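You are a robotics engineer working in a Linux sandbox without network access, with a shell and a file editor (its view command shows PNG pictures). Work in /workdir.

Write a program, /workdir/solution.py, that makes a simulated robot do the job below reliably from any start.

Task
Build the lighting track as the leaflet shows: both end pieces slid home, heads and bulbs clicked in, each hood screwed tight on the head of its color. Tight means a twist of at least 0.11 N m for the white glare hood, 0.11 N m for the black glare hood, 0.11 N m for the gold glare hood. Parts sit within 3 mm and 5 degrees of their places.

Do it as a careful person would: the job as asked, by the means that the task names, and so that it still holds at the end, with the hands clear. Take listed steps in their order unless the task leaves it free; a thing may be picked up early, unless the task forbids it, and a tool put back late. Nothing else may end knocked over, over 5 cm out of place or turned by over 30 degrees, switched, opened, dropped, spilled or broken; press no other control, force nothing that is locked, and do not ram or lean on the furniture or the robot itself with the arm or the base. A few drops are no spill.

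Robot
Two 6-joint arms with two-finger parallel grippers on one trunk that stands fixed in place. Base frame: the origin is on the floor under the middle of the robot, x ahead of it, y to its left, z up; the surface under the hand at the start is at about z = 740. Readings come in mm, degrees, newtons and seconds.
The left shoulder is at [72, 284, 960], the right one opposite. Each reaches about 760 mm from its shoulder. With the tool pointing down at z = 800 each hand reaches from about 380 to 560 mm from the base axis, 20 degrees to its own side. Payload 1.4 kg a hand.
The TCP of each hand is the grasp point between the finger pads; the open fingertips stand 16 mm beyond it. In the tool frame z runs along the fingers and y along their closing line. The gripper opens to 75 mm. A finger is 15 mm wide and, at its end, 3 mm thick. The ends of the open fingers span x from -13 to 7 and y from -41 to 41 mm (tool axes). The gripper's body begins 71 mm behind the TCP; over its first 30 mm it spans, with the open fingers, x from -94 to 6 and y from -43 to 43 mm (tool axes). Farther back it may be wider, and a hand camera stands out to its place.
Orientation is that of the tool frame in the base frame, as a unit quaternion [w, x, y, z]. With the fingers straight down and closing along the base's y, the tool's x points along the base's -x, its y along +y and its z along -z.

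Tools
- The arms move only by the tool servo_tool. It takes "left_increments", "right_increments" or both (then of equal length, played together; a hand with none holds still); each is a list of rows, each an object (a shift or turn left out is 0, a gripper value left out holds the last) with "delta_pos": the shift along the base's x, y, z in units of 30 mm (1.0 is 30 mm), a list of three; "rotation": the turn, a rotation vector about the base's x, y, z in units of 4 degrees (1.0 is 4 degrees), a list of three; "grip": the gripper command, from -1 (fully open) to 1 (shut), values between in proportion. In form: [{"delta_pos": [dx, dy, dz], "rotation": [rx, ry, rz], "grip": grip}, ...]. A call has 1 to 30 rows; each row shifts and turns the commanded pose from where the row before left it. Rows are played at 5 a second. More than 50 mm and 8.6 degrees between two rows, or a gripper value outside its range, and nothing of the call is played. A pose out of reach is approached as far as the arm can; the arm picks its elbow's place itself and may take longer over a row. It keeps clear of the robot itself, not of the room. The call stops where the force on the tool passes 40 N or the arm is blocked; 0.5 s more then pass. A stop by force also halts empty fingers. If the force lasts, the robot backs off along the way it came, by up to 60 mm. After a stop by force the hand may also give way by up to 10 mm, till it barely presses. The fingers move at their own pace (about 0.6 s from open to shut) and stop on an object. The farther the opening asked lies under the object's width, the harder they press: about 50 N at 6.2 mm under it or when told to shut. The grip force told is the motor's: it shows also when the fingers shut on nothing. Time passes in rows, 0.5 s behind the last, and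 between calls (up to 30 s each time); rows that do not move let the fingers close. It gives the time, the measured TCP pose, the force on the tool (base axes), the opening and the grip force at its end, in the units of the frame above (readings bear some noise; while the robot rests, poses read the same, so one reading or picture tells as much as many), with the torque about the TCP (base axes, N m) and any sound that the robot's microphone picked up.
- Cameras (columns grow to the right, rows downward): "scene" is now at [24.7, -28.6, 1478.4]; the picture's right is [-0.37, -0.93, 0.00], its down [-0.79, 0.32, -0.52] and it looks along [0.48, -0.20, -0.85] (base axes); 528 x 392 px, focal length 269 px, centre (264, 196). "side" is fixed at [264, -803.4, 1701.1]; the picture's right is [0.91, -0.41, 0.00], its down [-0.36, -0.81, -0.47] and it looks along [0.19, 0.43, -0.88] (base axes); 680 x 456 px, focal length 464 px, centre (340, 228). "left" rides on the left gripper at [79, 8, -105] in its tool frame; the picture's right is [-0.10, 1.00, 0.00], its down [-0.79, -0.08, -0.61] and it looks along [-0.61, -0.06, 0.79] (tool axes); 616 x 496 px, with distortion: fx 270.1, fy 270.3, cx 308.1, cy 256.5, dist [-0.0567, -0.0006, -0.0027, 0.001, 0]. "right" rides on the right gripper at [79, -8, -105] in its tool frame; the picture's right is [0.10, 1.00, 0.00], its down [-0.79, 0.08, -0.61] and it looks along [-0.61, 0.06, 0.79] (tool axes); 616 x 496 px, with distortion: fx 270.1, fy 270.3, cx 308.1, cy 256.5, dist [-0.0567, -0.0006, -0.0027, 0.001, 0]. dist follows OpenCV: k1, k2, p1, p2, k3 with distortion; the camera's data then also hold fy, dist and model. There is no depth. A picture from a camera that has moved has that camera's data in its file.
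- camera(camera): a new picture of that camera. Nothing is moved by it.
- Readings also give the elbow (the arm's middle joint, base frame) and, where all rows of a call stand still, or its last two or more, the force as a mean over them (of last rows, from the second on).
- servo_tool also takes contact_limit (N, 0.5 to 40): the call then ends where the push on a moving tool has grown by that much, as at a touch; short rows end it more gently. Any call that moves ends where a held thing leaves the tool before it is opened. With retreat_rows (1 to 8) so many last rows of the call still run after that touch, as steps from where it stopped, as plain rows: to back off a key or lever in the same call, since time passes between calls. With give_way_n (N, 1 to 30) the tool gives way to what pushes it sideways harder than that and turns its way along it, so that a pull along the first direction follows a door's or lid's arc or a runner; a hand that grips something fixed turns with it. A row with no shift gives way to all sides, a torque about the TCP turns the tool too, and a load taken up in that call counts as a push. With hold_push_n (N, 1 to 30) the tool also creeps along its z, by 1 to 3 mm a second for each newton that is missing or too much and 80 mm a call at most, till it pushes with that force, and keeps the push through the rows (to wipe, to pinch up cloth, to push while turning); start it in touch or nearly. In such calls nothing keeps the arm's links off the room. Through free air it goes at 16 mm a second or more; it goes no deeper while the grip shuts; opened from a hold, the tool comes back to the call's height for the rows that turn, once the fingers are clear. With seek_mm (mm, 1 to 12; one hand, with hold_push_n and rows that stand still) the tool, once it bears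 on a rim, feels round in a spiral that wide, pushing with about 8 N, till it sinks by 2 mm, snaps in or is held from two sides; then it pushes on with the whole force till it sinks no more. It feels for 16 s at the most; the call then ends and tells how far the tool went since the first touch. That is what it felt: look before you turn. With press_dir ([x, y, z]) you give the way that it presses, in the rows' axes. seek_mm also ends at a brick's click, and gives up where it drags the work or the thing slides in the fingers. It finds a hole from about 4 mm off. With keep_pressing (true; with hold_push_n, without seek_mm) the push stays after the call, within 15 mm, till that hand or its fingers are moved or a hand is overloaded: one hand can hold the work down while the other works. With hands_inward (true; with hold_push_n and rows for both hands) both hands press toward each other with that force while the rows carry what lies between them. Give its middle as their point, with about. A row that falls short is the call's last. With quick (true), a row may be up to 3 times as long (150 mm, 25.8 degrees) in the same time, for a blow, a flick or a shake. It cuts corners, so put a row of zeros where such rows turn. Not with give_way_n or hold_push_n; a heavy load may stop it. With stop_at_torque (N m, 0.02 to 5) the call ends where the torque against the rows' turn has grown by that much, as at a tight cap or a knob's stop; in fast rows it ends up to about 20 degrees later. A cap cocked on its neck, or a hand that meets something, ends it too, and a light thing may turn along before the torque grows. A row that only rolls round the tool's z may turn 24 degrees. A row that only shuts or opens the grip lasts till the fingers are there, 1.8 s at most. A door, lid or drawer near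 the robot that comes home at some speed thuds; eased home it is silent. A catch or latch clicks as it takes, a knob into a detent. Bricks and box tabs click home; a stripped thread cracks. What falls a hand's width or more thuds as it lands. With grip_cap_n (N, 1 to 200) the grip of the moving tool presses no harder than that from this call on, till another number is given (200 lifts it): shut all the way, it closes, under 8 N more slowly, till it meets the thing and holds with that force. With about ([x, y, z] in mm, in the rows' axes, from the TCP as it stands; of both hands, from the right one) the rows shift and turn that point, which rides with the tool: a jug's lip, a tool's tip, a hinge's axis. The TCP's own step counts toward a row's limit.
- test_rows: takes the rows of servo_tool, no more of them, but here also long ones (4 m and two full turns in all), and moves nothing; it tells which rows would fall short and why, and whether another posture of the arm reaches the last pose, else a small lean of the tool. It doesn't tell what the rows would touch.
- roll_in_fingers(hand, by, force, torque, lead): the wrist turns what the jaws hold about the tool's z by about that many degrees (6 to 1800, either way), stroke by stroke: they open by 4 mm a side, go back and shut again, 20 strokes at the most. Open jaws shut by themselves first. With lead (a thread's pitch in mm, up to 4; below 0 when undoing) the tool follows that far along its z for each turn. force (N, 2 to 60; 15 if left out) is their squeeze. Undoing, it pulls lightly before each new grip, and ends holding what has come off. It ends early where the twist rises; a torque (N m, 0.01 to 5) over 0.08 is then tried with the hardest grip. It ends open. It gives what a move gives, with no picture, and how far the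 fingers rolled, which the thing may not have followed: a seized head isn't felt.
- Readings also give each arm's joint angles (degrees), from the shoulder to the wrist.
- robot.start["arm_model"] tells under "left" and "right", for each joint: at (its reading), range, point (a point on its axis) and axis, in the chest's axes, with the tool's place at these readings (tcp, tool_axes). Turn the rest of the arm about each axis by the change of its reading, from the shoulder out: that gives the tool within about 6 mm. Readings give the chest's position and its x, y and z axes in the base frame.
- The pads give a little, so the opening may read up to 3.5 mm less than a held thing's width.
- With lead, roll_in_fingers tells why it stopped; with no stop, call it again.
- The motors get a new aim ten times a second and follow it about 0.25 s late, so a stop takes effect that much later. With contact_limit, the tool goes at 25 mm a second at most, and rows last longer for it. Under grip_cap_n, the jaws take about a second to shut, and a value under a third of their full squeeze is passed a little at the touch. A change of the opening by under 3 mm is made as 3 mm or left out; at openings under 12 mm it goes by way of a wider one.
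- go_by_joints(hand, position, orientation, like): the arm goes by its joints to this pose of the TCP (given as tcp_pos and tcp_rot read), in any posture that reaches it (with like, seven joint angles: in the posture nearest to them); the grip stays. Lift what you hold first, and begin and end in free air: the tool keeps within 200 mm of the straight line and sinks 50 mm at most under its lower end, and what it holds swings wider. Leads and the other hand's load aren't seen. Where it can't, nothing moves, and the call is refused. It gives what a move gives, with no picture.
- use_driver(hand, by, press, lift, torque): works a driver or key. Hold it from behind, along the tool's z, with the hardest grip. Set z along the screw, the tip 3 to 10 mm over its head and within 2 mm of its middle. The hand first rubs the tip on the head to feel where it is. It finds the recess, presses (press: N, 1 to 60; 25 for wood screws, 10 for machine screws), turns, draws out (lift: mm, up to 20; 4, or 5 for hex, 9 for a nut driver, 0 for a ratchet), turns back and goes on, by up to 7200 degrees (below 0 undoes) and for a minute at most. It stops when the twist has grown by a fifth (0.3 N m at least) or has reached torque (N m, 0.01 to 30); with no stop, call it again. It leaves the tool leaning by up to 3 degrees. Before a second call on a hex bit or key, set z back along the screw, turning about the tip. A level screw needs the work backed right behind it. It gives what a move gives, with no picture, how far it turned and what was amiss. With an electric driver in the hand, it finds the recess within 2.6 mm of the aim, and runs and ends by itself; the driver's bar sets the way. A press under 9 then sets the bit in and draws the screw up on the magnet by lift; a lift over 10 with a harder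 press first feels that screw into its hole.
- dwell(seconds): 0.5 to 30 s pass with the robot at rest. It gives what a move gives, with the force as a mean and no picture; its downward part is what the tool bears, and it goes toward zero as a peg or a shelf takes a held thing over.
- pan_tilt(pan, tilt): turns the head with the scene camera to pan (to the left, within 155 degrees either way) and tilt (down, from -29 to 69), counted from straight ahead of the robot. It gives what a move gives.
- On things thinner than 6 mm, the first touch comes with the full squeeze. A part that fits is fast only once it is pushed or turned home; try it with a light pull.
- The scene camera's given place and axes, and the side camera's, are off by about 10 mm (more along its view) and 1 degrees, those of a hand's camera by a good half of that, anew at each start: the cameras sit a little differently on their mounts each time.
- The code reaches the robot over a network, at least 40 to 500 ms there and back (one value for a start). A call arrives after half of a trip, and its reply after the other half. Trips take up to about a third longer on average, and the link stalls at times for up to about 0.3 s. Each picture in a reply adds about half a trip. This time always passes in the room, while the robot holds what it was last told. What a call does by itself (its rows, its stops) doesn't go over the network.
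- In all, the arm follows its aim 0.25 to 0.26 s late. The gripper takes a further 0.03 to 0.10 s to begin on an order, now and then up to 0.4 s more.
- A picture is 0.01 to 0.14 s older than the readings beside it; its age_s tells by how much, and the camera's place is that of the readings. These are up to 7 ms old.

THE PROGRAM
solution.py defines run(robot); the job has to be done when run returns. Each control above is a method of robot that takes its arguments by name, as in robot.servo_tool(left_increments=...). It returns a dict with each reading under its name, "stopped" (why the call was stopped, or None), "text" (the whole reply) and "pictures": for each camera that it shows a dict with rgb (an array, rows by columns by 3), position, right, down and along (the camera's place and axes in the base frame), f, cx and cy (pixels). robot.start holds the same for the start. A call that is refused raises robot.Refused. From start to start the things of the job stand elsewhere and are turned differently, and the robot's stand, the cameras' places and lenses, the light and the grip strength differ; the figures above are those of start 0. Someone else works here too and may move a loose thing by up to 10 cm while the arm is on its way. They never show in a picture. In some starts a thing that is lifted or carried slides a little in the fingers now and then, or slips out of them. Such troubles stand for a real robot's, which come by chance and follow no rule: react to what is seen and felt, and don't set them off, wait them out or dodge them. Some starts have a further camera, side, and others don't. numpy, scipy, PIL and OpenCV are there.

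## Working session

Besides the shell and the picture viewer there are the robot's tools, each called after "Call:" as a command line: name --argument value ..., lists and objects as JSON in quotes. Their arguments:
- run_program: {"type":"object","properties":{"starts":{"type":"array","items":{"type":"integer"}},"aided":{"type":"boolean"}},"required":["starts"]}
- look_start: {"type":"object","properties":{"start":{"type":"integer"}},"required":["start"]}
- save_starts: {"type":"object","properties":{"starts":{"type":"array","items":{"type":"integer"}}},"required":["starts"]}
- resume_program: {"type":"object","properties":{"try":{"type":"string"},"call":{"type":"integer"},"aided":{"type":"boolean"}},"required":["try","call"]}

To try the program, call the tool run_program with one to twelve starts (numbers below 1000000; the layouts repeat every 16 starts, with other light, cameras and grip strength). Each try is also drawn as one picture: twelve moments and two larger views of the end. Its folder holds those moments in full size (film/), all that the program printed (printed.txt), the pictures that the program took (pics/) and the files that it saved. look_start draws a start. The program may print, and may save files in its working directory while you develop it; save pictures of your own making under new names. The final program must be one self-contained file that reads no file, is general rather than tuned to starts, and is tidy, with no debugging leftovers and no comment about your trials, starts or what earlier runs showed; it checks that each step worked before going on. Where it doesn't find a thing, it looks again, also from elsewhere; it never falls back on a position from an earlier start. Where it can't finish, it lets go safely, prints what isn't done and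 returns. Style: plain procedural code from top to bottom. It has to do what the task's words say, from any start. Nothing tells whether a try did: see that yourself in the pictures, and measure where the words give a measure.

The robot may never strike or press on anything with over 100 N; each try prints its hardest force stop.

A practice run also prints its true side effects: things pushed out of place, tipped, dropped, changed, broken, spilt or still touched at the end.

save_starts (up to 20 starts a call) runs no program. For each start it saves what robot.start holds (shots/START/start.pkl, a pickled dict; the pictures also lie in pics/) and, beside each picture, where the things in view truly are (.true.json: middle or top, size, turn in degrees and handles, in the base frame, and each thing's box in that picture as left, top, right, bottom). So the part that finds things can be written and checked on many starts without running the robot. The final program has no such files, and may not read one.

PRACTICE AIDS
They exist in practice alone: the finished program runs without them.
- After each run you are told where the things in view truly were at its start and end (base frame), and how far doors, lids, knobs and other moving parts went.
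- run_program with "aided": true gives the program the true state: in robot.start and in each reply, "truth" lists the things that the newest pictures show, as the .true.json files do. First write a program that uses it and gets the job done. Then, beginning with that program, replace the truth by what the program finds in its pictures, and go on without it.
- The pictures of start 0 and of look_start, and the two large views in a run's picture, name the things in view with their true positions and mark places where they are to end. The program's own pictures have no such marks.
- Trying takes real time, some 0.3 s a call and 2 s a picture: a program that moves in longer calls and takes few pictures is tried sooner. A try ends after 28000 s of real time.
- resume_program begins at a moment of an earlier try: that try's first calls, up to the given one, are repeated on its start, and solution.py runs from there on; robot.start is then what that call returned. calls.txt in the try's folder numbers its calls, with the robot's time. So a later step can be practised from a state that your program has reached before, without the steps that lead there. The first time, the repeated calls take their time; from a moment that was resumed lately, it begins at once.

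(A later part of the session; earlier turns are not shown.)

```bash
cd /workdir; cat src/s08_planning.py src/s09_handling.py
```

```text
# ---------------------------------------------------------------- planning
# A grasp is a tool pose in a thing's frame. A stance is a tool pose in the work frame.

PAD = 9.5        # the middle of the fingers' contact lies this far beyond the TCP
HOVER = 55.0     # the tool comes in from this far off
REGRASP = 5.0    # the cost of setting a part down on its way
ASKEW = 7.0      # the cost of a grasp that serves only to fetch a part from an awkward place
ENTRY = {'feed': 22.0, 'cap': 22.0, 'head': 20.0, 'bulb': 42.0, 'hood': 35.0}   # so far from home a part is lined up
RIM = {'feed': 14.0, 'cap': 14.0, 'head': 10.5, 'bulb': 15.0, 'hood': 26.7}     # so far from home it begins to enter
PUSH = {'feed': 16.0, 'cap': 16.0, 'head': 22.0, 'bulb': 16.0, 'hood': 6.0}     # the force that takes it home


def opening_for(width):
    return min(OPEN, width + 17)


def grasp_sites(kind):
    """Where a part can be pinched: a frame that closes along its y, the width, a cost, and whether it can be fitted so."""
    if kind == 'head':
        return ([(shift(0, 0, 20) @ rz(a), 58, 0, True) for a in range(0, 180, 30)]
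                + [(shift(0, 0, z) @ rz(a), 58, 1, False) for a in range(15, 180, 15) for z in (13, 30)]
                + [(shift(0, y, -24) @ rz(90), 62, 1.5, False) for y in (-8, 0, 8)]
                + [(shift(x, 0, -24), 32, 2, False) for x in (-15, 0, 15)]
                + [(shift(0, 0, -5) @ rz(a), 14, 4, False) for a in range(0, 180, 30)]
                + [(shift(0, 0, z) @ rz(a) @ rx(slant), 58, ASKEW, False) for a in range(0, 180, 20) for z in (17, 30) for slant in (-10, 10)])
    if kind == 'bulb':
        return [(shift(0, 0, 18.5), 50, 0, True)] + [(shift(0, 0, 19) @ rx(slant), 50, ASKEW, False) for slant in (-9, 9)]
    if kind == 'hood':
        return ([(shift(0, 0, 6), 58, 0, True), (shift(0, 0, 16), 58, 1, False)]
                + [(shift(0, 0, 17) @ rx(slant), 58, ASKEW, False) for slant in (-9, 9)])
    middle = -9 if kind == 'feed' else 9
    sites = [(shift(middle, 0, 0) @ rz(a), 36, 0, True) for a in (0, 180)]
    sites += [(shift(middle, 0, z) @ rz(a + skew), 36, 2 + abs(skew) / 6, False) for a in (0, 180) for z in (0, 6) for skew in (-24, -12, 0, 12, 24)]
    sites += [(shift(middle + x, 0, 9) @ rz(a + skew) @ rx(slant), 36, ASKEW + abs(skew) / 6, False)
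              for x, a, skew, slant in zip(*grid((-4, 3), (0, 180), (-24, -12, 0, 12, 24), (-12, 0, 12)))]
    if kind == 'feed':
        return sites + [(shift(-8, 0, 9) @ rz(a), 56, 6, False) for a in (90, 270)]
    return sites + [(rz(a + skew), 38, 2 + abs(skew) / 6, False) for a in (90, 270) for skew in (-12, 0, 12)]


def grasps(thing):
    """The ways to hold a part, and the turns that leave the part alike."""
    shape, kind = thing['model'], thing['kind']
    if 'grasps' not in shape:
        rows, itself = [], [dict(model=shape, T=np.eye(4))]
        for site, width, cost, final in grasp_sites(kind):
            tools = site @ ry(np.arange(-175, 181, 10 if kind == 'head' else 5)) @ DOWN @ shift(0, 0, -PAD)
            closed = hand_points('left', width + (1 if kind == 'head' else 14))
            rows += [(T, width, cost, final) for T in tools[room(tools, closed, itself, -1e3) > 0]]
        shape['grasps'] = dict(zip(('poses', 'widths', 'costs', 'final'), map(np.array, zip(*rows))))
        shape['grasps']['alike'] = alike_turns(kind)
    return shape['grasps']


def hover(tools):
    return offset(HOVER * unit(UP - tools[..., :3, 2])) @ tools


def stance_costs(hand, tools, width, obstacles, way=(), need=1.5):
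    """How awkward each stance is, with the hover over it and the given shifts from it; inf where it can't be taken."""
    lean = angle_between(tools[:, :3, 2], np.negative(UP))
    costs = np.where(lean < 71 - 2 * need, (lean / 45) ** 2, np.inf)
    stages = [lambda T: T, hover] + [lambda T, step=step: offset(step) @ T for step in way]
    margin, spare, leeway = np.full(len(tools), 14.0), np.full(len(tools), 10.0), 2.4 + 0.4 * need
    for stage in stages:
        i = np.nonzero((margin > leeway) & (costs < np.inf))[0]
        margin[i] = np.minimum(margin[i], joint_margin(joints_for(hand, stage(tools[i]))))
    for stage in stages + [lambda T: (T + hover(T)) / 2]:
        i = np.nonzero((margin > leeway) & (spare > need) & (costs < np.inf))[0]
        spare[i] = np.minimum(spare[i], room(stage(tools[i]), hand_points(hand, opening_for(width)), obstacles))
    return np.where((margin > leeway) & (spare > need), costs + ((14 - margin) / 6) ** 2 + ((10 - spare) / 5) ** 2, np.inf)


def grasp_costs(hand, thing, poses, obstacles, among=True, way=(), need=1.5):
    """Stance costs for the part at each pose, by pose, turn that leaves it alike, and grasp."""
    table = grasps(thing)
    costs = np.full((len(poses), len(table['alike']), len(table['poses'])), np.inf)
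    for width in set(table['widths']):
        some = (table['widths'] == width) & among
        tools = poses[:, None, None] @ table['alike'][:, None] @ table['poses'][some]
        costs[:, :, some] = stance_costs(hand, tools.reshape(-1, 4, 4), width, obstacles, way, need).reshape(tools.shape[:3])
    return costs


def home_of(thing):
    """The pose in which the part belongs."""
    return home_of(thing['base']) @ thing['seat'] if 'base' in thing else thing['T']


def forward(thing):
    """The direction in which a part goes home."""
    return home_of(thing)[:3, :3] @ {'feed': (1, 0, 0), 'cap': (-1, 0, 0)}.get(thing['kind'], (0, 0, -1))


def way_in(thing):
    """Shifts from the part's home: to where it is lined up, and to over that."""
    entry = -ENTRY[thing['kind']] * forward(thing)
    return [entry + [0, 0, z] for z in ((5, 40) if thing['kind'] in END_PIECES else (0, 18))]


def nearest_home(thing):
    """Of the poses in which the part belongs, the one that is turned most like the part."""
    homes = home_of(thing) @ alike_turns(thing['kind'], 1)
    return homes[length(between(homes, thing['T'])[:, 3:]).argmin()]


def entered(thing):
    """Whether the part is already on the last, guided stretch of its way home."""
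    miss, back = between(nearest_home(thing), thing['T']), -forward(thing)
    short, slack = miss[:3] @ back, 3 if thing['turned'] else 1
    return -4 * slack < short < RIM[thing['kind']] - 2 and length(miss[:3] - short * back) < 3.5 * slack and length(miss[3:]) < 7 * slack


def fitting_costs(hand, thing, tools):
    """How ill each stance suits pushing the part home: the wrist may give way, or a head hide its own tongue from the camera."""
    q = joints_for(hand, tools)
    lag = joint_torques(hand, q, PUSH[thing['kind']] * forward(thing)) / STIFFNESS
    costs = (np.maximum(abs(lag).max(-1) - 13, 0) / 3.5) ** 2 + (np.maximum(-joint_margin(q + lag), 0) / 4) ** 2
    sight = place(home_of(thing)) - place(tools @ camera_mount(hand, ARM[hand]['errors']))
    return costs + (thing['kind'] == 'head') * np.clip((48 - angle_between(sight, forward(thing))) / 2, 0, 14)


def home_costs(hand, thing, obstacles):
    """The cost of fitting the part with each grasp, by turn that leaves it alike and grasp."""
    table, home = grasps(thing), home_of(thing)
    costs = grasp_costs(hand, thing, home[None], obstacles, table['final'], way_in(thing))[0]
    possible = costs < np.inf
    if possible.any():
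        costs[possible] += fitting_costs(hand, thing, (home @ table['alike'][:, None] @ table['poses'])[possible])
    if thing['kind'] in END_PIECES:
        costs[:, room(home @ table['poses'], hand_points(hand, 31), [THINGS['track']]) < 1.5] = np.inf
    return with_strokes(costs) if thing['kind'] == 'hood' else costs


def with_strokes(costs):
    """The costs of stances round a hood, allowing for the room that the hand needs to turn it."""
    onward = np.array([np.roll(costs, k, 0) for k in range(9)])
    return onward[:4].max(0) + 0.4 * np.cumsum(onward == np.inf, 0).astype(bool).sum(0)


def free_places(thing, rests):
    """Poses on open stretches of the table in which the part could be set down."""
    cells = table_cells()
    cells = cells[(table_margin(cells) > 70) & (cells[:, 0] > 235)]
    spare = np.min([gap(t['model'], apply(inverse(t['T']), cells)) - 35 * (t['kind'] in ('track', 'leaflet'))
                    for t in known_things(thing)], 0)
    reach = np.sort([length((cells - shoulder(hand))[:, :2]) for hand in HANDS], 0)
    worth = np.minimum(spare, 110) - 0.3 * abs(reach[0] - 370) - 0.1 * np.minimum(reach[1], 600)
    spots = []
    for i in np.argsort(-worth):
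        if spare[i] > thing['model']['radius'] + 15 and reach[0, i] < 560 and all(length(cells[i] - s) > 85 for s in spots):
            spots.append(cells[i])
    turns = np.concatenate([rz(np.arange(0, 360, 360 if thing['kind'] in ROUND and abs(rest[2, 2]) > 0.99 else 30)) @ rest for rest in rests])
    return (offset(np.array(spots[:18]).reshape(-1, 3) * [1, 1, 0])[:, None] @ resting(thing, turns)).reshape(-1, 4, 4)


def plan(thing, ignored=(), aside=False, need=1.5):
    """The first leg of the part's way home, or with aside to any free place: hand, grasp, pose to set it down in.

    The last is None where the leg ends at the part's home. Gives None if there is no way.
    """
    table = grasps(thing)
    obstacles = {hand: obstacles_for(hand, thing, *ignored) for hand in HANDS}
    taking = np.array([grasp_costs(h, thing, thing['T'][None], obstacles[h], need=need)[0] for h in HANDS])
    taking = taking + table['costs'] + thing['shunned']
    fitting = np.array([home_costs(h, thing, obstacles[h]).min(0) for h in HANDS]) + (np.inf if aside else 0)
    if taking.min() == np.inf or (fitting.min() == np.inf and not aside):
        return None
    to_go, setting = fitting, None
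    for rests, enough in ((1, REGRASP + 2), (STEADY_RESTS[thing['kind']], 1e3)):
        if (taking.min(1) + to_go).min() < enough:
            break
        places = free_places(thing, RESTS[thing['kind']][:rests])
        if not len(places):
            break
        first = np.minimum(taking.min(1), 1e6)
        among = (first <= np.sort(first.ravel())[:12].max()) & (first < 1e6) | (table['final'] | (rests > 1) & (table['costs'] < ASKEW)) & (not aside)
        there = np.array([grasp_costs(h, thing, places, obstacles[h], some).min(1) for h, some in zip(HANDS, among)]) + table['costs']
        stale = sum(8 * (length(between(T, places) / [30, 30, 30, 25, 25, 25]) < 1) for T in thing['lain']) + np.zeros(len(places))
        for _ in range(4):
            onward = np.zeros(len(places)) if aside else (there + to_go[:, None]).min((0, 2))
            setting = there + (onward + stale)[:, None] + REGRASP
            to_go = np.minimum(fitting, setting.min(1))
    total = taking + to_go[:, None]
    if total.min() == np.inf:
        return None
    h, k, g = np.unravel_index(total.argmin(), total.shape)
    rest = None if fitting[h, g] <= to_go[h, g] else places[setting[h, :, g].argmin()]
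    return dict(hand=HANDS[h], grasp=table['alike'][k] @ table['poses'][g], width=table['widths'][g], rest=rest, index=(h, k, g), cost=total.min())


def in_the_way(thing):
    """A loose part that lies where this one has to go in."""
    track = np.array([offset(step * f) @ home_of(thing) for step in way_in(thing) for f in (0, 0.5, 1)])
    return next((t for t in loose_parts(thing) if room(track, skin(thing['model']), [t], 0).min() < 5), None)


def loose_parts(*left_out):
    return [t for t in known_things(*left_out) if t['kind'] in ENTRY and not t['fitted']]


def neighbours(thing, *poses):
    """The loose parts that lie nearest to the given poses of a part."""
    return sorted(loose_parts(thing), key=lambda t: min(length(place(t['T']) - place(T)) for T in poses))[:4]


def shut_in(part):
    """Whether a loose part would be hard to take once the parts before it stand on the track."""
    earlier = [{**THINGS[name], 'T': home_of(THINGS[name])} for name in STEPS[:STEPS.index(part['name'])]]
    costs = [grasp_costs(hand, part, part['T'][None], obstacles_for(hand, *loose_parts()) + earlier) for hand in HANDS]
    return (np.array(costs) + grasps(part)['costs']).min() > ASKEW + 3


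def next_leg(thing):
    """The part to move next, so that this one gets home, and its leg."""
    for part in loose_parts(thing) if thing['kind'] == 'head' else []:
        leg = part['cleared'] < 2 and shut_in(part) and plan(part, aside=True)
        if leg:
            part['cleared'] += 1
            return part, leg
    blocker = in_the_way(thing)
    near = neighbours(thing, thing['T'], home_of(thing))
    for need in (1.5, -1.5):
        leg = not blocker and plan(thing, need=need)
        if leg:
            return thing, leg
        suspects = [blocker] if blocker else [t for t in near if plan(thing, [t], need=need)] or (near if plan(thing, near, need=need) else [])
        for suspect in sorted(suspects, key=lambda t: t['cleared']):
            for part in [suspect] + [t for t in neighbours(suspect, suspect['T'])[:2] if t is not thing]:
                leg = plan(part, aside=True, need=need)
                if leg and (part is suspect or plan(suspect, [part], aside=True, need=need)):
                    part['cleared'] += 1
                    return part, leg
    raise Setback(f'no way to take the {thing["name"]} to its place')


# ---------------------------------------------------------------- handling

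def lose(thing):
    thing.update(last=place(thing['T']), T=None, fitted=False)


def close_fit(view, thing, T, stiffness, others, reach=14):
    """Fits one thing to a close view, from about the pose T."""
    maps = loose_evidence(view, others)
    starts = [T, match(view, maps, thing['model'], T[None], reach, detail=70)[0][0]]
    fit = max((fit_edges(view, thing['model'], start, T, stiffness, others, (7, 5, 4, 3, 2)) for start in starts), key=lambda f: f['support'])
    total, telling, _ = agreement(view, maps, thing['model'], fit['T'])
    fit['purity'] = total / max(telling, 50)
    return fit


def inspect(hand, thing):
    """Looks at a lying part from close by and corrects its pose."""
    view, T, others = look(hand), thing['T'], known_things(thing)
    flat = np.allclose(levelled(thing, shift(0, 0, 1) @ T), T, atol=0.2)
    stiffness = spring(4, 4, 0.5, 0.1, 0.1, 5) if flat else spring(4, 4, 2, 3, 3, 4)
    fit = close_fit(view, thing, T, stiffness, others)
    if flat and thing['kind'] in END_PIECES and abs(T[2, 2]) > 0.9:   # these look much the same upside down
        turned_over = close_fit(view, thing, fit['T'] @ rx(180), stiffness, others)
        fit = max(fit, turned_over, key=lambda f: f['support'] + 0.06 * f['T'][2, 2])
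    if fit['support'] < 0.6 and not entered(thing):
        starts = nudged(T, RANDOM.normal(0, 8, (16, 6)) * [0, 0, 0, 1, 1, 1])
        wider = max((close_fit(view, thing, start, spring(6, 6, 4, 8, 8, 8), others, 24) for start in starts), key=lambda f: f['support'])
        if wider['support'] > max(fit['support'] + 0.12, 0.6):
            fit = {**wider, 'T': levelled(thing, wider['T'])}
    note('inspect', thing['name'], fit['support'], fit['purity'], between(T, fit['T']))
    if fit['support'] < (0.4 if fit['purity'] > 0.4 or entered(thing) else 0.6):
        lose(thing)
        raise Setback(f'the {thing["name"]} is not where it was')
    return fit['T']


def squared(hand, hold):
    """The hold nearest to the given one that the pads allow."""
    kind, middle = ARM[hand]['load']['kind'], ARM[hand]['pinch']
    yaw = np.degrees(np.arctan2(-hold[1, 0], hold[1, 1]))
    flat_sided = kind in END_PIECES or kind == 'head' and middle[2] < -14
    pinch = offset(middle) @ rz(90 * round(yaw / 90) if flat_sided else yaw)
    frame = hold @ pinch
    return offset(place(frame) * [1, 0, 1]) @ ry(np.degrees(np.arctan2(frame[0, 2], frame[2, 2]))) @ inverse(pinch)


def measure_hold(hand, view):
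    """Measures how the part sits between the fingers, where it may have slid, pivoted or spun. Gives the fit's support."""
    arm = ARM[hand]
    thing, tool, hold = arm['load'], view['tool'], squared(hand, arm['hold'])
    across, up = tool[:3, 1], (tool @ hold)[:3, 2]
    axes = np.kron(np.eye(2), np.c_[np.cross(across, up), across, up])
    stiffness = axes @ spring(3, 0.5, 3, 0.4, 5, 0.4) @ axes.T
    thing['T'] = tool @ hold
    covers = [dict(model=gripper_model(view['width']), T=tool)] + [thing['base']] * bool(entered(thing))
    bare = {**view, 'clear': view['inside']}

    def best_fits(holds, reaches):
        starts = [tool @ squared(hand, start) for start in holds]
        fits = [fit_edges(bare, thing['model'], T, T, stiffness, covers, reaches) for T in starts]
        changes = between(tool @ hold, np.array([fit['T'] for fit in fits]))
        marks = [fit['closeness'] for fit in fits] - 0.003 * length(changes[:, :3]) - 0.003 * length(changes[:, 3:])
        return [fits[i] for i in np.argsort(-marks)[:3]]

    def best_slide(x, z, pivot):
        rough = best_fits(shift(x, 0, PAD + z) @ ry(pivot) @ shift(0, 0, -PAD) @ hold, (8, 5, 3))
        spins = rz(np.arange(-12, 13, 3) if thing['kind'] == 'head' else [0])
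        return best_fits(np.concatenate([inverse(tool) @ fit['T'] @ spins for fit in rough]), (4, 3, 2.5, 2, 2))[0]

    fit = best_slide(*grid((0, -5, 5), (0, -4, 4, 9), (0, -8, 8, -16, 16, -25, 25)))
    if fit['support'] < 0.55:
        wider = best_slide(*grid(np.arange(-18, 19, 6), np.arange(-6, 25, 6), np.arange(-40, 41, 10)))
        fit = wider if wider['support'] > fit['support'] + 0.15 else fit
    if thing['kind'] in END_PIECES:   # they are too small to show a slight pivot
        kept = fit_edges(bare, thing['model'], tool @ hold, tool @ hold, spring(3, 3, 3, 0.1, 0.1, 0.1), covers)
        fit = kept if kept['closeness'] > fit['closeness'] - 0.08 else fit
    thing['T'], arm['hold'] = fit['T'], inverse(tool) @ fit['T']
    return fit['support']


def take_hold(thing, leg):
    """Closes the fingers on a part, looking at it twice on the way."""
    hand = leg['hand']
    set_grip(hand, opening_for(leg['width']))
    travel(hand, joints_for(hand, hover(thing['T'] @ leg['grasp'])))
    for short in (0.45, 0):
        thing['T'] = inspect(hand, thing)
        tool = thing['T'] @ leg['grasp']
        if not entered(thing) and stance_costs(hand, tool[None], leg['width'], obstacles_for(hand, thing), need=-3)[0] == np.inf:
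            raise Setback(f'the {thing["name"]} cannot be taken as planned')
        move_straight(hand, nudged(tool, short * between(tool, hover(tool))), 9)
    settle(hand, tool, 1.5)
    hold = inverse(tool_of(hand)) @ thing['T']
    set_grip(hand, 0)
    if not -7 < width_of(hand) - leg['width'] < 4:
        set_grip(hand, opening_for(leg['width']))
        back_off(hand)
        raise Setback(f'the fingers missed the {thing["name"]}')
    ARM[hand].update(load=thing, pinch=apply(leg['grasp'], [0, 0, PAD]), span=width_of(hand))
    ARM[hand]['hold'] = squared(hand, hold)


def back_off(hand):
    """Draws the hand straight away from the work, as far as the arm allows."""
    tool = tool_of(hand)
    for share in (1, 0.6, 0.3):
        for step in (place(hover(tool)) - place(tool), -HOVER * tool[:3, 2], [0, 0, HOVER]):
            T = offset(share * np.array(step)) @ tool
            if joint_margin(joints_for(hand, T)) > 1.5:
                return move_straight(hand, T, 10)


def check_hold(hand):
    """Looks at the held part to see how it sits in the fingers. Gives the view."""
    view = look(hand)
    support = measure_hold(hand, view)
    note('hold', support)
    if support < 0.4:
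        raise Setback(f'the {ARM[hand]["load"]["name"]} sits badly in the fingers')
    return view


def local_shift(view, thing):
    """How far off a part's place appears in a close view, going by what carries it; as a pose to put before its home."""
    origin = place(home_of(thing))
    carriers = [t for t in known_things(thing) if t['kind'] == 'track' or t['fitted'] and length((place(t['T']) - origin)[:2]) < 15]
    seen = [visible_edges(view, t['model'], t['T'], known_things(t)) for t in carriers]
    points, normals = (np.vstack([edges[key] for edges in seen]) for key in ('X', 'normal'))
    near, stiffness, fits = length(points - origin) < 170, spring(2.5, 2.5, 2, 0.3, 0.3, 0.3), []
    for step in np.stack(grid(*[(0, -2.5, 2.5)] * 3, 0, 0, 0), -1):
        for reach in (5, 3, 2, 2):
            X = apply(nudged(offset(origin), step), points[near] - origin)
            pixels, depth = project(view, X)
            H, b, hits = edge_equations(view, dict(X=X, pixels=pixels, depth=depth, normal=normals[near]), reach, origin)
            step = step + np.linalg.solve(H + stiffness, b - stiffness @ step)
        fits.append((hits[2] - 0.3 * step[:3] @ step[:3], step))
    return nudged(offset(origin), max(fits, key=lambda fit: fit[0])[1]) @ offset(-origin)


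def aim(hand, home):
    """Looks at the held part and its place together. Gives the tool's pose that puts the part home."""
    return local_shift(check_hold(hand), ARM[hand]['load']) @ home @ inverse(ARM[hand]['hold'])


def line_up(hand, thing):
    """Brings the held part before its place. Gives its home pose and the tool's pose that puts it there."""
    way, homes = way_in(thing), home_of(thing) @ grasps(thing)['alike']
    tools = homes @ inverse(ARM[hand]['hold'])
    costs = stance_costs(hand, tools, width_of(hand), obstacles_for(hand, thing), way, need=-1) + fitting_costs(hand, thing, tools)
    costs = with_strokes(costs) if thing['kind'] == 'hood' else costs
    if costs.min() == np.inf:
        raise Setback(f'the {thing["name"]} cannot be fitted as it is held')
    home = homes[costs.argmin()]
    travel(hand, joints_for(hand, offset(way[1]) @ home @ inverse(ARM[hand]['hold'])))
    tool = aim(hand, home)
    for _ in range(4):
        move_straight(hand, offset(way[0]) @ tool, 8)
        settle(hand, offset(way[0]) @ tool)
        tool = aim(hand, home)
        miss = between(offset(way[0]) @ tool, tool_of(hand))
        if length(miss[:3]) < 2 and length(miss[3:]) < 1.5:
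            break
    return home, tool


def let_go(hand):
    """Opens the fingers and backs the hand off."""
    arm = ARM[hand]
    if arm['load']:
        arm['load']['T'] = tool_of(hand) @ arm['hold']
    arm.update(load=None, hold=None)
    set_grip(hand, opening_for(width_of(hand)))
    back_off(hand)


def put_down(hand, planned=None):
    """Sets the held part down in the planned pose or, failing that, on any free place."""
    thing = ARM[hand]['load']
    rests = free_places(thing, RESTS[thing['kind']][:STEADY_RESTS[thing['kind']]])
    rests = (np.concatenate([rests] if planned is None else [planned[None], rests])[:, None] @ grasps(thing)['alike']).reshape(-1, 4, 4)
    tools = rests @ inverse(ARM[hand]['hold'])
    costs = stance_costs(hand, tools, width_of(hand), obstacles_for(hand, thing), need=-1) + length(place(tools) - place(tool_of(hand))) / 300
    if planned is not None:
        costs += 10 * (length(place(rests) - place(planned)) > 1) + angle_between(rests[:, :3, 2], planned[:3, 2]) / 20
    if costs.min() == np.inf:
        raise Setback(f'there is no place for the {thing["name"]}')
    rest = rests[costs.argmin()]
    travel(hand, joints_for(hand, hover(rest @ inverse(ARM[hand]['hold']))))
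    measure_hold(hand, look(hand))
    tool = rest @ inverse(ARM[hand]['hold'])
    move_straight(hand, shift(0, 0, 6) @ tool, 12)
    move_straight(hand, tool, 3)
    let_go(hand)
    thing.update(T=levelled(thing, thing['T']), shunned=0.0, lain=thing['lain'] + [rest])
    thing['T'] = levelled(thing, inspect(hand, thing))
```

```bash
cd /workdir; cat src/s10_fitting.py src/s11_job.py
```

```text
# ---------------------------------------------------------------- fitting
# Here tool is always the pose of the tool that puts the held part home.

ON_BOARD = np.array([0, 0, -5.0])   # keeps an end piece down while it slides
SLIDES = [(0, 2), (0, 1.2), (1.8, 2.2), (-1.8, 2.2), (0, 3), (3.2, 2), (-3.2, 2)]   # aside, dip of the nose
TAPS = [(0, 0, 0), (0, 0, 0), (1.2, 0, 0), (-1.2, 0, 0), (0, 1.3, 0), (0, -1.3, 0), (0, 0, 4), (0, 0, -4)]   # along, across, turned
TIGHT = 0.27     # the twist (N m) that a hood is given: the 0.11 asked for, and a margin for the reading
THREAD = 1100.0  # a hood goes on by about this angle


def way_left(hand, tool):
    """Where the tool stands, counted from the given pose."""
    return between(tool, loaded_tool(hand))[:3]


def relax(hand):
    """Stops bearing on the work, so that the hand does not spring when it opens."""
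    bear(hand, shift(0, 0, -0.5) @ loaded_tool(hand), NO_FORCE)


def sliding_stance(thing, tool, short, aside=0.0, dip=2.0):
    """The tool's pose with an end piece on the board, so far short of home; its nose dips to clear the track's lip."""
    ahead = forward(thing)
    across = np.cross(UP, ahead)
    mouth = apply(THINGS['track']['T'], [0, -np.sign(ahead[1]) * TRACK_HALF, BOARD_TOP])
    return offset(aside * across - short * ahead - UP) @ turned_about(mouth, across * dip * min(1, short / 8)) @ tool


def slide(hand, thing, tool, forces, least, *manner):
    """Pushes an end piece along the board with each of the forces, steering as it goes. Gives how far short of home it is then."""
    ahead, trim = forward(thing), np.zeros(6)
    for force in forces:
        stance = sliding_stance(thing, tool, max(-way_left(hand, tool) @ ahead - 6, least), *manner)
        bear(hand, nudged(stance, trim), ON_BOARD + force * ahead)
        miss = between(stance, loaded_tool(hand)) * np.r_[abs(np.cross(UP, ahead)), 1, 1, 1]
        trim = np.clip(trim - 0.5 * miss, -3, 3) * bool(manner)
        note('slide', force, between(tool, loaded_tool(hand)))
    return -way_left(hand, tool) @ ahead


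def enter_track(hand, thing, home, tool):
    """Sets an end piece on the board and slides its tongue into the track. Gives the tool's pose, aimed anew if need be."""
    for manner in SLIDES:
        aimed = hang_at(hand, shift(0, 0, 3.5) @ sliding_stance(thing, tool, 19, *manner))
        bear(hand, shift(0, 0, -4.5) @ aimed, NO_FORCE)
        note('land', manner, between(tool, loaded_tool(hand)))
        if slide(hand, thing, tool, (2, 3, 4, 5, 7), 6, *manner) < RIM[thing['kind']] - 3.5:
            return tool
        bear(hand, shift(0, 0, 2) @ sliding_stance(thing, tool, 22), NO_FORCE)
        move_straight(hand, offset(way_in(thing)[0]) @ tool, 5)
        tool = aim(hand, home)
    raise Setback(f'the {thing["name"]} does not enter the track')


def hang_at(hand, T):
    """Lowers the tool to T from just above, over and over, until it comes out right. Gives the pose then aimed at."""
    aimed = shift(0, 0, -1.5) @ T
    for attempt in range(6):
        bear(hand, shift(0, 0, 7) @ aimed, NO_FORCE)
        bear(hand, aimed, NO_FORCE)
        miss = between(T, tool_of(hand))
        note('hang', miss)
        if attempt == 5 or length(miss[:2]) < 0.5 + 0.1 * attempt and abs(miss[2]) < 1.2 and length(miss[3:]) < 1:
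            return aimed
        aimed = nudged(aimed, -0.65 * np.clip(miss, -2.5, 2.5))


def enter_from_above(hand, thing, home, tool):
    """Sets the part down lightly at one spot after another until it sinks in. Gives the tool's pose, aimed anew if need be."""
    rim = RIM[thing['kind']]
    for x, y, yaw in TAPS:
        aimed = hang_at(hand, home @ shift(x, y, rim + 1.5) @ rz(yaw) @ inverse(home) @ tool)
        bear(hand, shift(0, 0, -3.5) @ aimed, NO_FORCE)
        bear(hand, shift(0, 0, -5) @ aimed, [0, 0, -5])
        note('tap', way_left(hand, tool))
        if rim - 3 < way_left(hand, tool)[2] < rim - 0.8:
            bear(hand, shift(0, 0, -7) @ aimed, [0, 0, -9])
            note('tap2', way_left(hand, tool))
        if way_left(hand, tool)[2] < rim - 2.5:
            return tool
        bear(hand, shift(0, 0, 8) @ aimed, NO_FORCE)
        tool = aim(hand, home)
    raise Setback(f'the {thing["name"]} does not go in')


def press_down(hand, tool, most):
    """Presses the held part down, harder as long as it resists, up to the most force. Tells whether it clicked."""
    trim, force, height = np.zeros(6), 3, way_left(hand, tool)[2]
    while force <= most and 'snap' not in ARM[hand]['heard']:
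        bear(hand, shift(0, 0, max(height - 3, -1)) @ nudged(tool, trim), [0, 0, -force])
        miss = between(tool, loaded_tool(hand))
        note('press', force, miss, ARM[hand]['heard'])
        if length(miss[:2]) > 6 or miss[2] < -6:
            break
        force += 0 if height - miss[2] > 2 else 3
        trim, height = np.clip(trim - 0.5 * miss * [1, 1, 0, 1, 1, 1], -4, 4), miss[2]
    return 'snap' in ARM[hand]['heard']


def holds_fast(hand):
    """Tries the held part with a light pull."""
    relax(hand)
    start = tool_of(hand)
    bear(hand, shift(0, 0, 4) @ start, [0, 0, 3])
    return way_left(hand, start)[2] < 2.5


def stroke_range(hand, thing, stance):
    """The angles about a hood's axis between which the hand can turn it, keeping clear of the joints' limits if it may."""
    angles = np.arange(-150, 151, 5.0)
    tools = stance(angles)
    margin, spare = joint_margin(joints_for(hand, tools)), room(tools, hand_points(hand, OPEN), obstacles_for(hand, thing))
    for least, enough in ((11, 70), (6, 25)):
        blocked = angles[(margin < least) | (spare < 4)]
        low, high = max([*blocked[blocked < 0], -155]) + 5, min([*blocked[blocked > 0], 155]) - 5
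        if high - low >= enough:
            low = max(low, min(-75, high - 150))
            return low, min(high, low + 150)
    raise Setback(f'there is no room to turn the {thing["name"]}')


def screw(hand, thing, tool):
    """Turns a hood on stroke by stroke, in small steps toward the end. Tells whether it got tight."""
    arm = ARM[hand]
    axis = place(tool @ arm['hold'])
    sweep = length((place(arm_frames(hand, joints_of(hand))[3]) - axis)[:2])
    pace = np.clip(np.degrees(8 / sweep), 2, 7)

    def stance(angle):
        return shift(0, 0, 2.5) @ turned_about(axis, np.multiply.outer(angle, UP)) @ tool

    def arc(start, end):
        swing = abs(np.diff(joints_for(hand, stance(np.linspace(start, end, 9)))[:, :5], axis=0)).max() * 8
        return stance(np.linspace(start, end, int(max(abs(end - start) / pace, swing / 4.5)) + 2))

    low, high = stroke_range(hand, thing, stance)
    thing['T'] = tool_of(hand) @ arm['hold']
    arm.update(load=None, hold=None)
    angle, twists, most = 0.0, [0.1, 0.1], thing['turned'] + THREAD + 400
    while thing['turned'] < most:
        if angle <= low or 'pop' in arm['heard']:
            relax(hand)
            if 'pop' in arm['heard']:   # the head has come loose
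                arm['heard'] = ''
                press_down(hand, shift(0, 0, -2.5) @ stance(angle), 30)
                relax(hand)
            set_grip(hand, OPEN)
            play(hand, joints_for(hand, arc(angle, high)[1:]))
            settle(hand, stance(high), 1.5)
            set_grip(hand, 0)
            angle = high
        if not 52 < width_of(hand) < 62:
            raise Setback(f'the {thing["name"]} is not between the fingers')
        idle = np.median(twists[:25])
        step = 2.5 if max(twists[-2:]) > idle + 0.1 else 8 if thing['turned'] > THREAD - 120 else 40
        end = max(angle - step, low)
        twists.append(bear_along(hand, arc(angle, end), [0, 0, -4])[hand + '_ft_torque'][2])
        thing['turned'], angle = thing['turned'] + angle - end, end
        note('twist', thing['turned'], twists[-1], between(stance(angle), tool_of(hand)))
        if twists[-1] > idle + TIGHT:
            bear(hand, shift(0, 0, -2.5) @ stance(angle + 2.5), [0, 0, -10])
            return True
    return False


def fit(hand, thing):
    """Takes the held part home, lets go and looks whether it sits as it should."""
    kind, resumed = thing['kind'], entered(thing)
    if resumed:
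        home = nearest_home(thing)
        tool = aim(hand, home)
    else:
        back_off(hand)
        check_hold(hand)
        home, tool = line_up(hand, thing)
        thing['turned'] = 0.0
    ARM[hand]['heard'] = ''
    if not resumed:
        mark(thing, 'lined', hand=hand, home=home, tool=tool)
        tool = (enter_track if kind in END_PIECES else enter_from_above)(hand, thing, home, tool)
    if kind in END_PIECES:
        fast = slide(hand, thing, tool, (10, 14, 18, 22, 10, 3), 0) < 7
    elif kind == 'hood':
        press_down(hand, tool, 21 if thing['turned'] else 6)
        if way_left(hand, tool)[2] > 10:
            raise Setback(f'the {thing["name"]} does not come down to its thread')
        if not resumed and angle_between(tool[:3, 2], np.negative(UP)) > 22:
            return take_anew(hand, thing)
        fast = screw(hand, thing, tool)
    else:
        fast = press_down(hand, tool, 30) or holds_fast(hand)
        if not fast and not resumed:
            raise Setback(f'the {thing["name"]} does not click in')
    if kind not in END_PIECES:
        relax(hand)
    let_go(hand)
    if not (sits_home(look(hand), thing) and fast):
        raise Setback(f'the {thing["name"]} is not fast in its place')
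    thing.update(T=home_of(thing), fitted=True)


def take_anew(hand, thing):
    """Leaves a hood standing on its thread, so that it can be taken again with the hand more upright."""
    relax(hand)
    let_go(hand)
    thing.update(T=shift(0, 0, 4.5) @ home_of(thing), shunned=0.0)


def sits_home(view, thing, least=0.4):
    """Corrects the pose of a part at its place from a close view. Tells whether it is home."""
    home, seen, back = nearest_home(thing), local_shift(view, thing), -forward(thing)
    starts = [seen @ offset(short * back) @ home for short in np.arange(0, RIM[thing['kind']], 3)]
    fits = [fit_edges(view, thing['model'], T, T, spring(3, 3, 3, 3, 3, 3), known_things(thing), (5, 4, 3, 2, 2)) for T in starts]
    best = max(fits, key=lambda fit: fit['support'] - 0.004 * length(between(starts[0], fit['T'])[:3]))
    miss = between(starts[0], best['T'])
    note('seat', best['support'], best['count'], miss)
    if best['support'] < least:
        lose(thing)
        return False
    thing['T'] = inverse(seen) @ best['T']
    return miss[:3] @ back < 1.8 and length(miss[:3]) < 3 and length(miss[3:]) < 4.5


# ---------------------------------------------------------------- the job

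def survey(robot):
    """Calibrates both arms and finds every thing on the table."""
    begin(robot)
    views = [view for hand in HANDS for view in calibrate(hand)]
    find_leaflet(views)
    search(views)
    bulbs = [t for t in THINGS.values() if t['kind'] == 'bulb' and t['T'] is not None]
    for bulb, T in zip(bulbs, sorted((t['T'] for t in bulbs), key=lambda T: -T[1, 3])):
        bulb['T'] = T


def shun(thing, leg):
    """Makes grasps like the one that has just failed less welcome."""
    table = grasps(thing)
    alike = length(between(leg['grasp'], table['alike'][:, None] @ table['poses'])[..., 3:]) < 25
    thing['shunned'] = thing['shunned'] + 3 * alike * (np.array(HANDS) == leg['hand'])[:, None, None]


def free_hands():
    """Gets the hands empty and away from the work, after a step that went wrong."""
    for hand in HANDS:
        thing = ARM[hand]['load']
        if thing:
            thing['T'] = tool_of(hand) @ ARM[hand]['hold']
        if thing and not (entered(thing) and (thing['turned'] or thing['kind'] in END_PIECES)):
            relax(hand)
            back_off(hand)
            measure_hold(hand, look(hand))
            put_down(hand)
        elif thing or arm_room(hand, joints_of(hand)[None])[0, 0] < 15:
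            relax(hand)
            let_go(hand)


def find_again(thing):
    """Looks for a part that has got lost: first at its place, if it was near that, and then all over the table."""
    if 'last' in thing and length((thing['last'] - place(home_of(thing)))[:2]) < 40:
        for view in look_further(place(home_of(thing))[None], np.ones(1), 0):
            thing['T'] = home_of(thing)
            sits_home(view, thing, 0.6)
    if thing['T'] is None:
        search([])
    if thing['T'] is None:
        raise Setback(f'the {thing["name"]} is not to be seen')


def advance(thing):
    """Does the next thing that brings the part nearer to being fitted."""
    free_hands()
    if thing['T'] is None:
        find_again(thing)
    part, leg = next_leg(thing)
    note('leg', part['name'], leg['hand'], leg['cost'], leg['rest'] is not None, angle_between((part['T'] @ leg['grasp'])[:3, 2], [0, 0, -1]))
    try:
        take_hold(part, leg)
        if leg['rest'] is None:
            fit(leg['hand'], part)
        else:
            back_off(leg['hand'])
            check_hold(leg['hand'])
            put_down(leg['hand'], leg['rest'])
    except Setback:
        shun(part, leg)
        raise


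def install(thing):
    for _ in range(12):
        try:
            advance(thing)
        except Setback as setback:
            print(f'Trying again: {setback}.')
        if thing['fitted']:
            return
    raise Setback(f'the {thing["name"]} could not be fitted')


def clear_hands():
    for step in [free_hands] + [lambda hand=hand: park(hand) for hand in HANDS]:
        try:
            step()
        except Setback as setback:
            print(f'While clearing the hands: {setback}.')


def run(robot):
    try:
        survey(robot)
        for name in STEPS:
            install(THINGS[name])
    except Setback as setback:
        print(f'Giving up: {setback}.')
    clear_hands()
    undone = [name for name in STEPS if not THINGS[name]['fitted']]
    print('Not done: ' + ', '.join(undone) + '.' if undone else 'The lighting track is built.')
```

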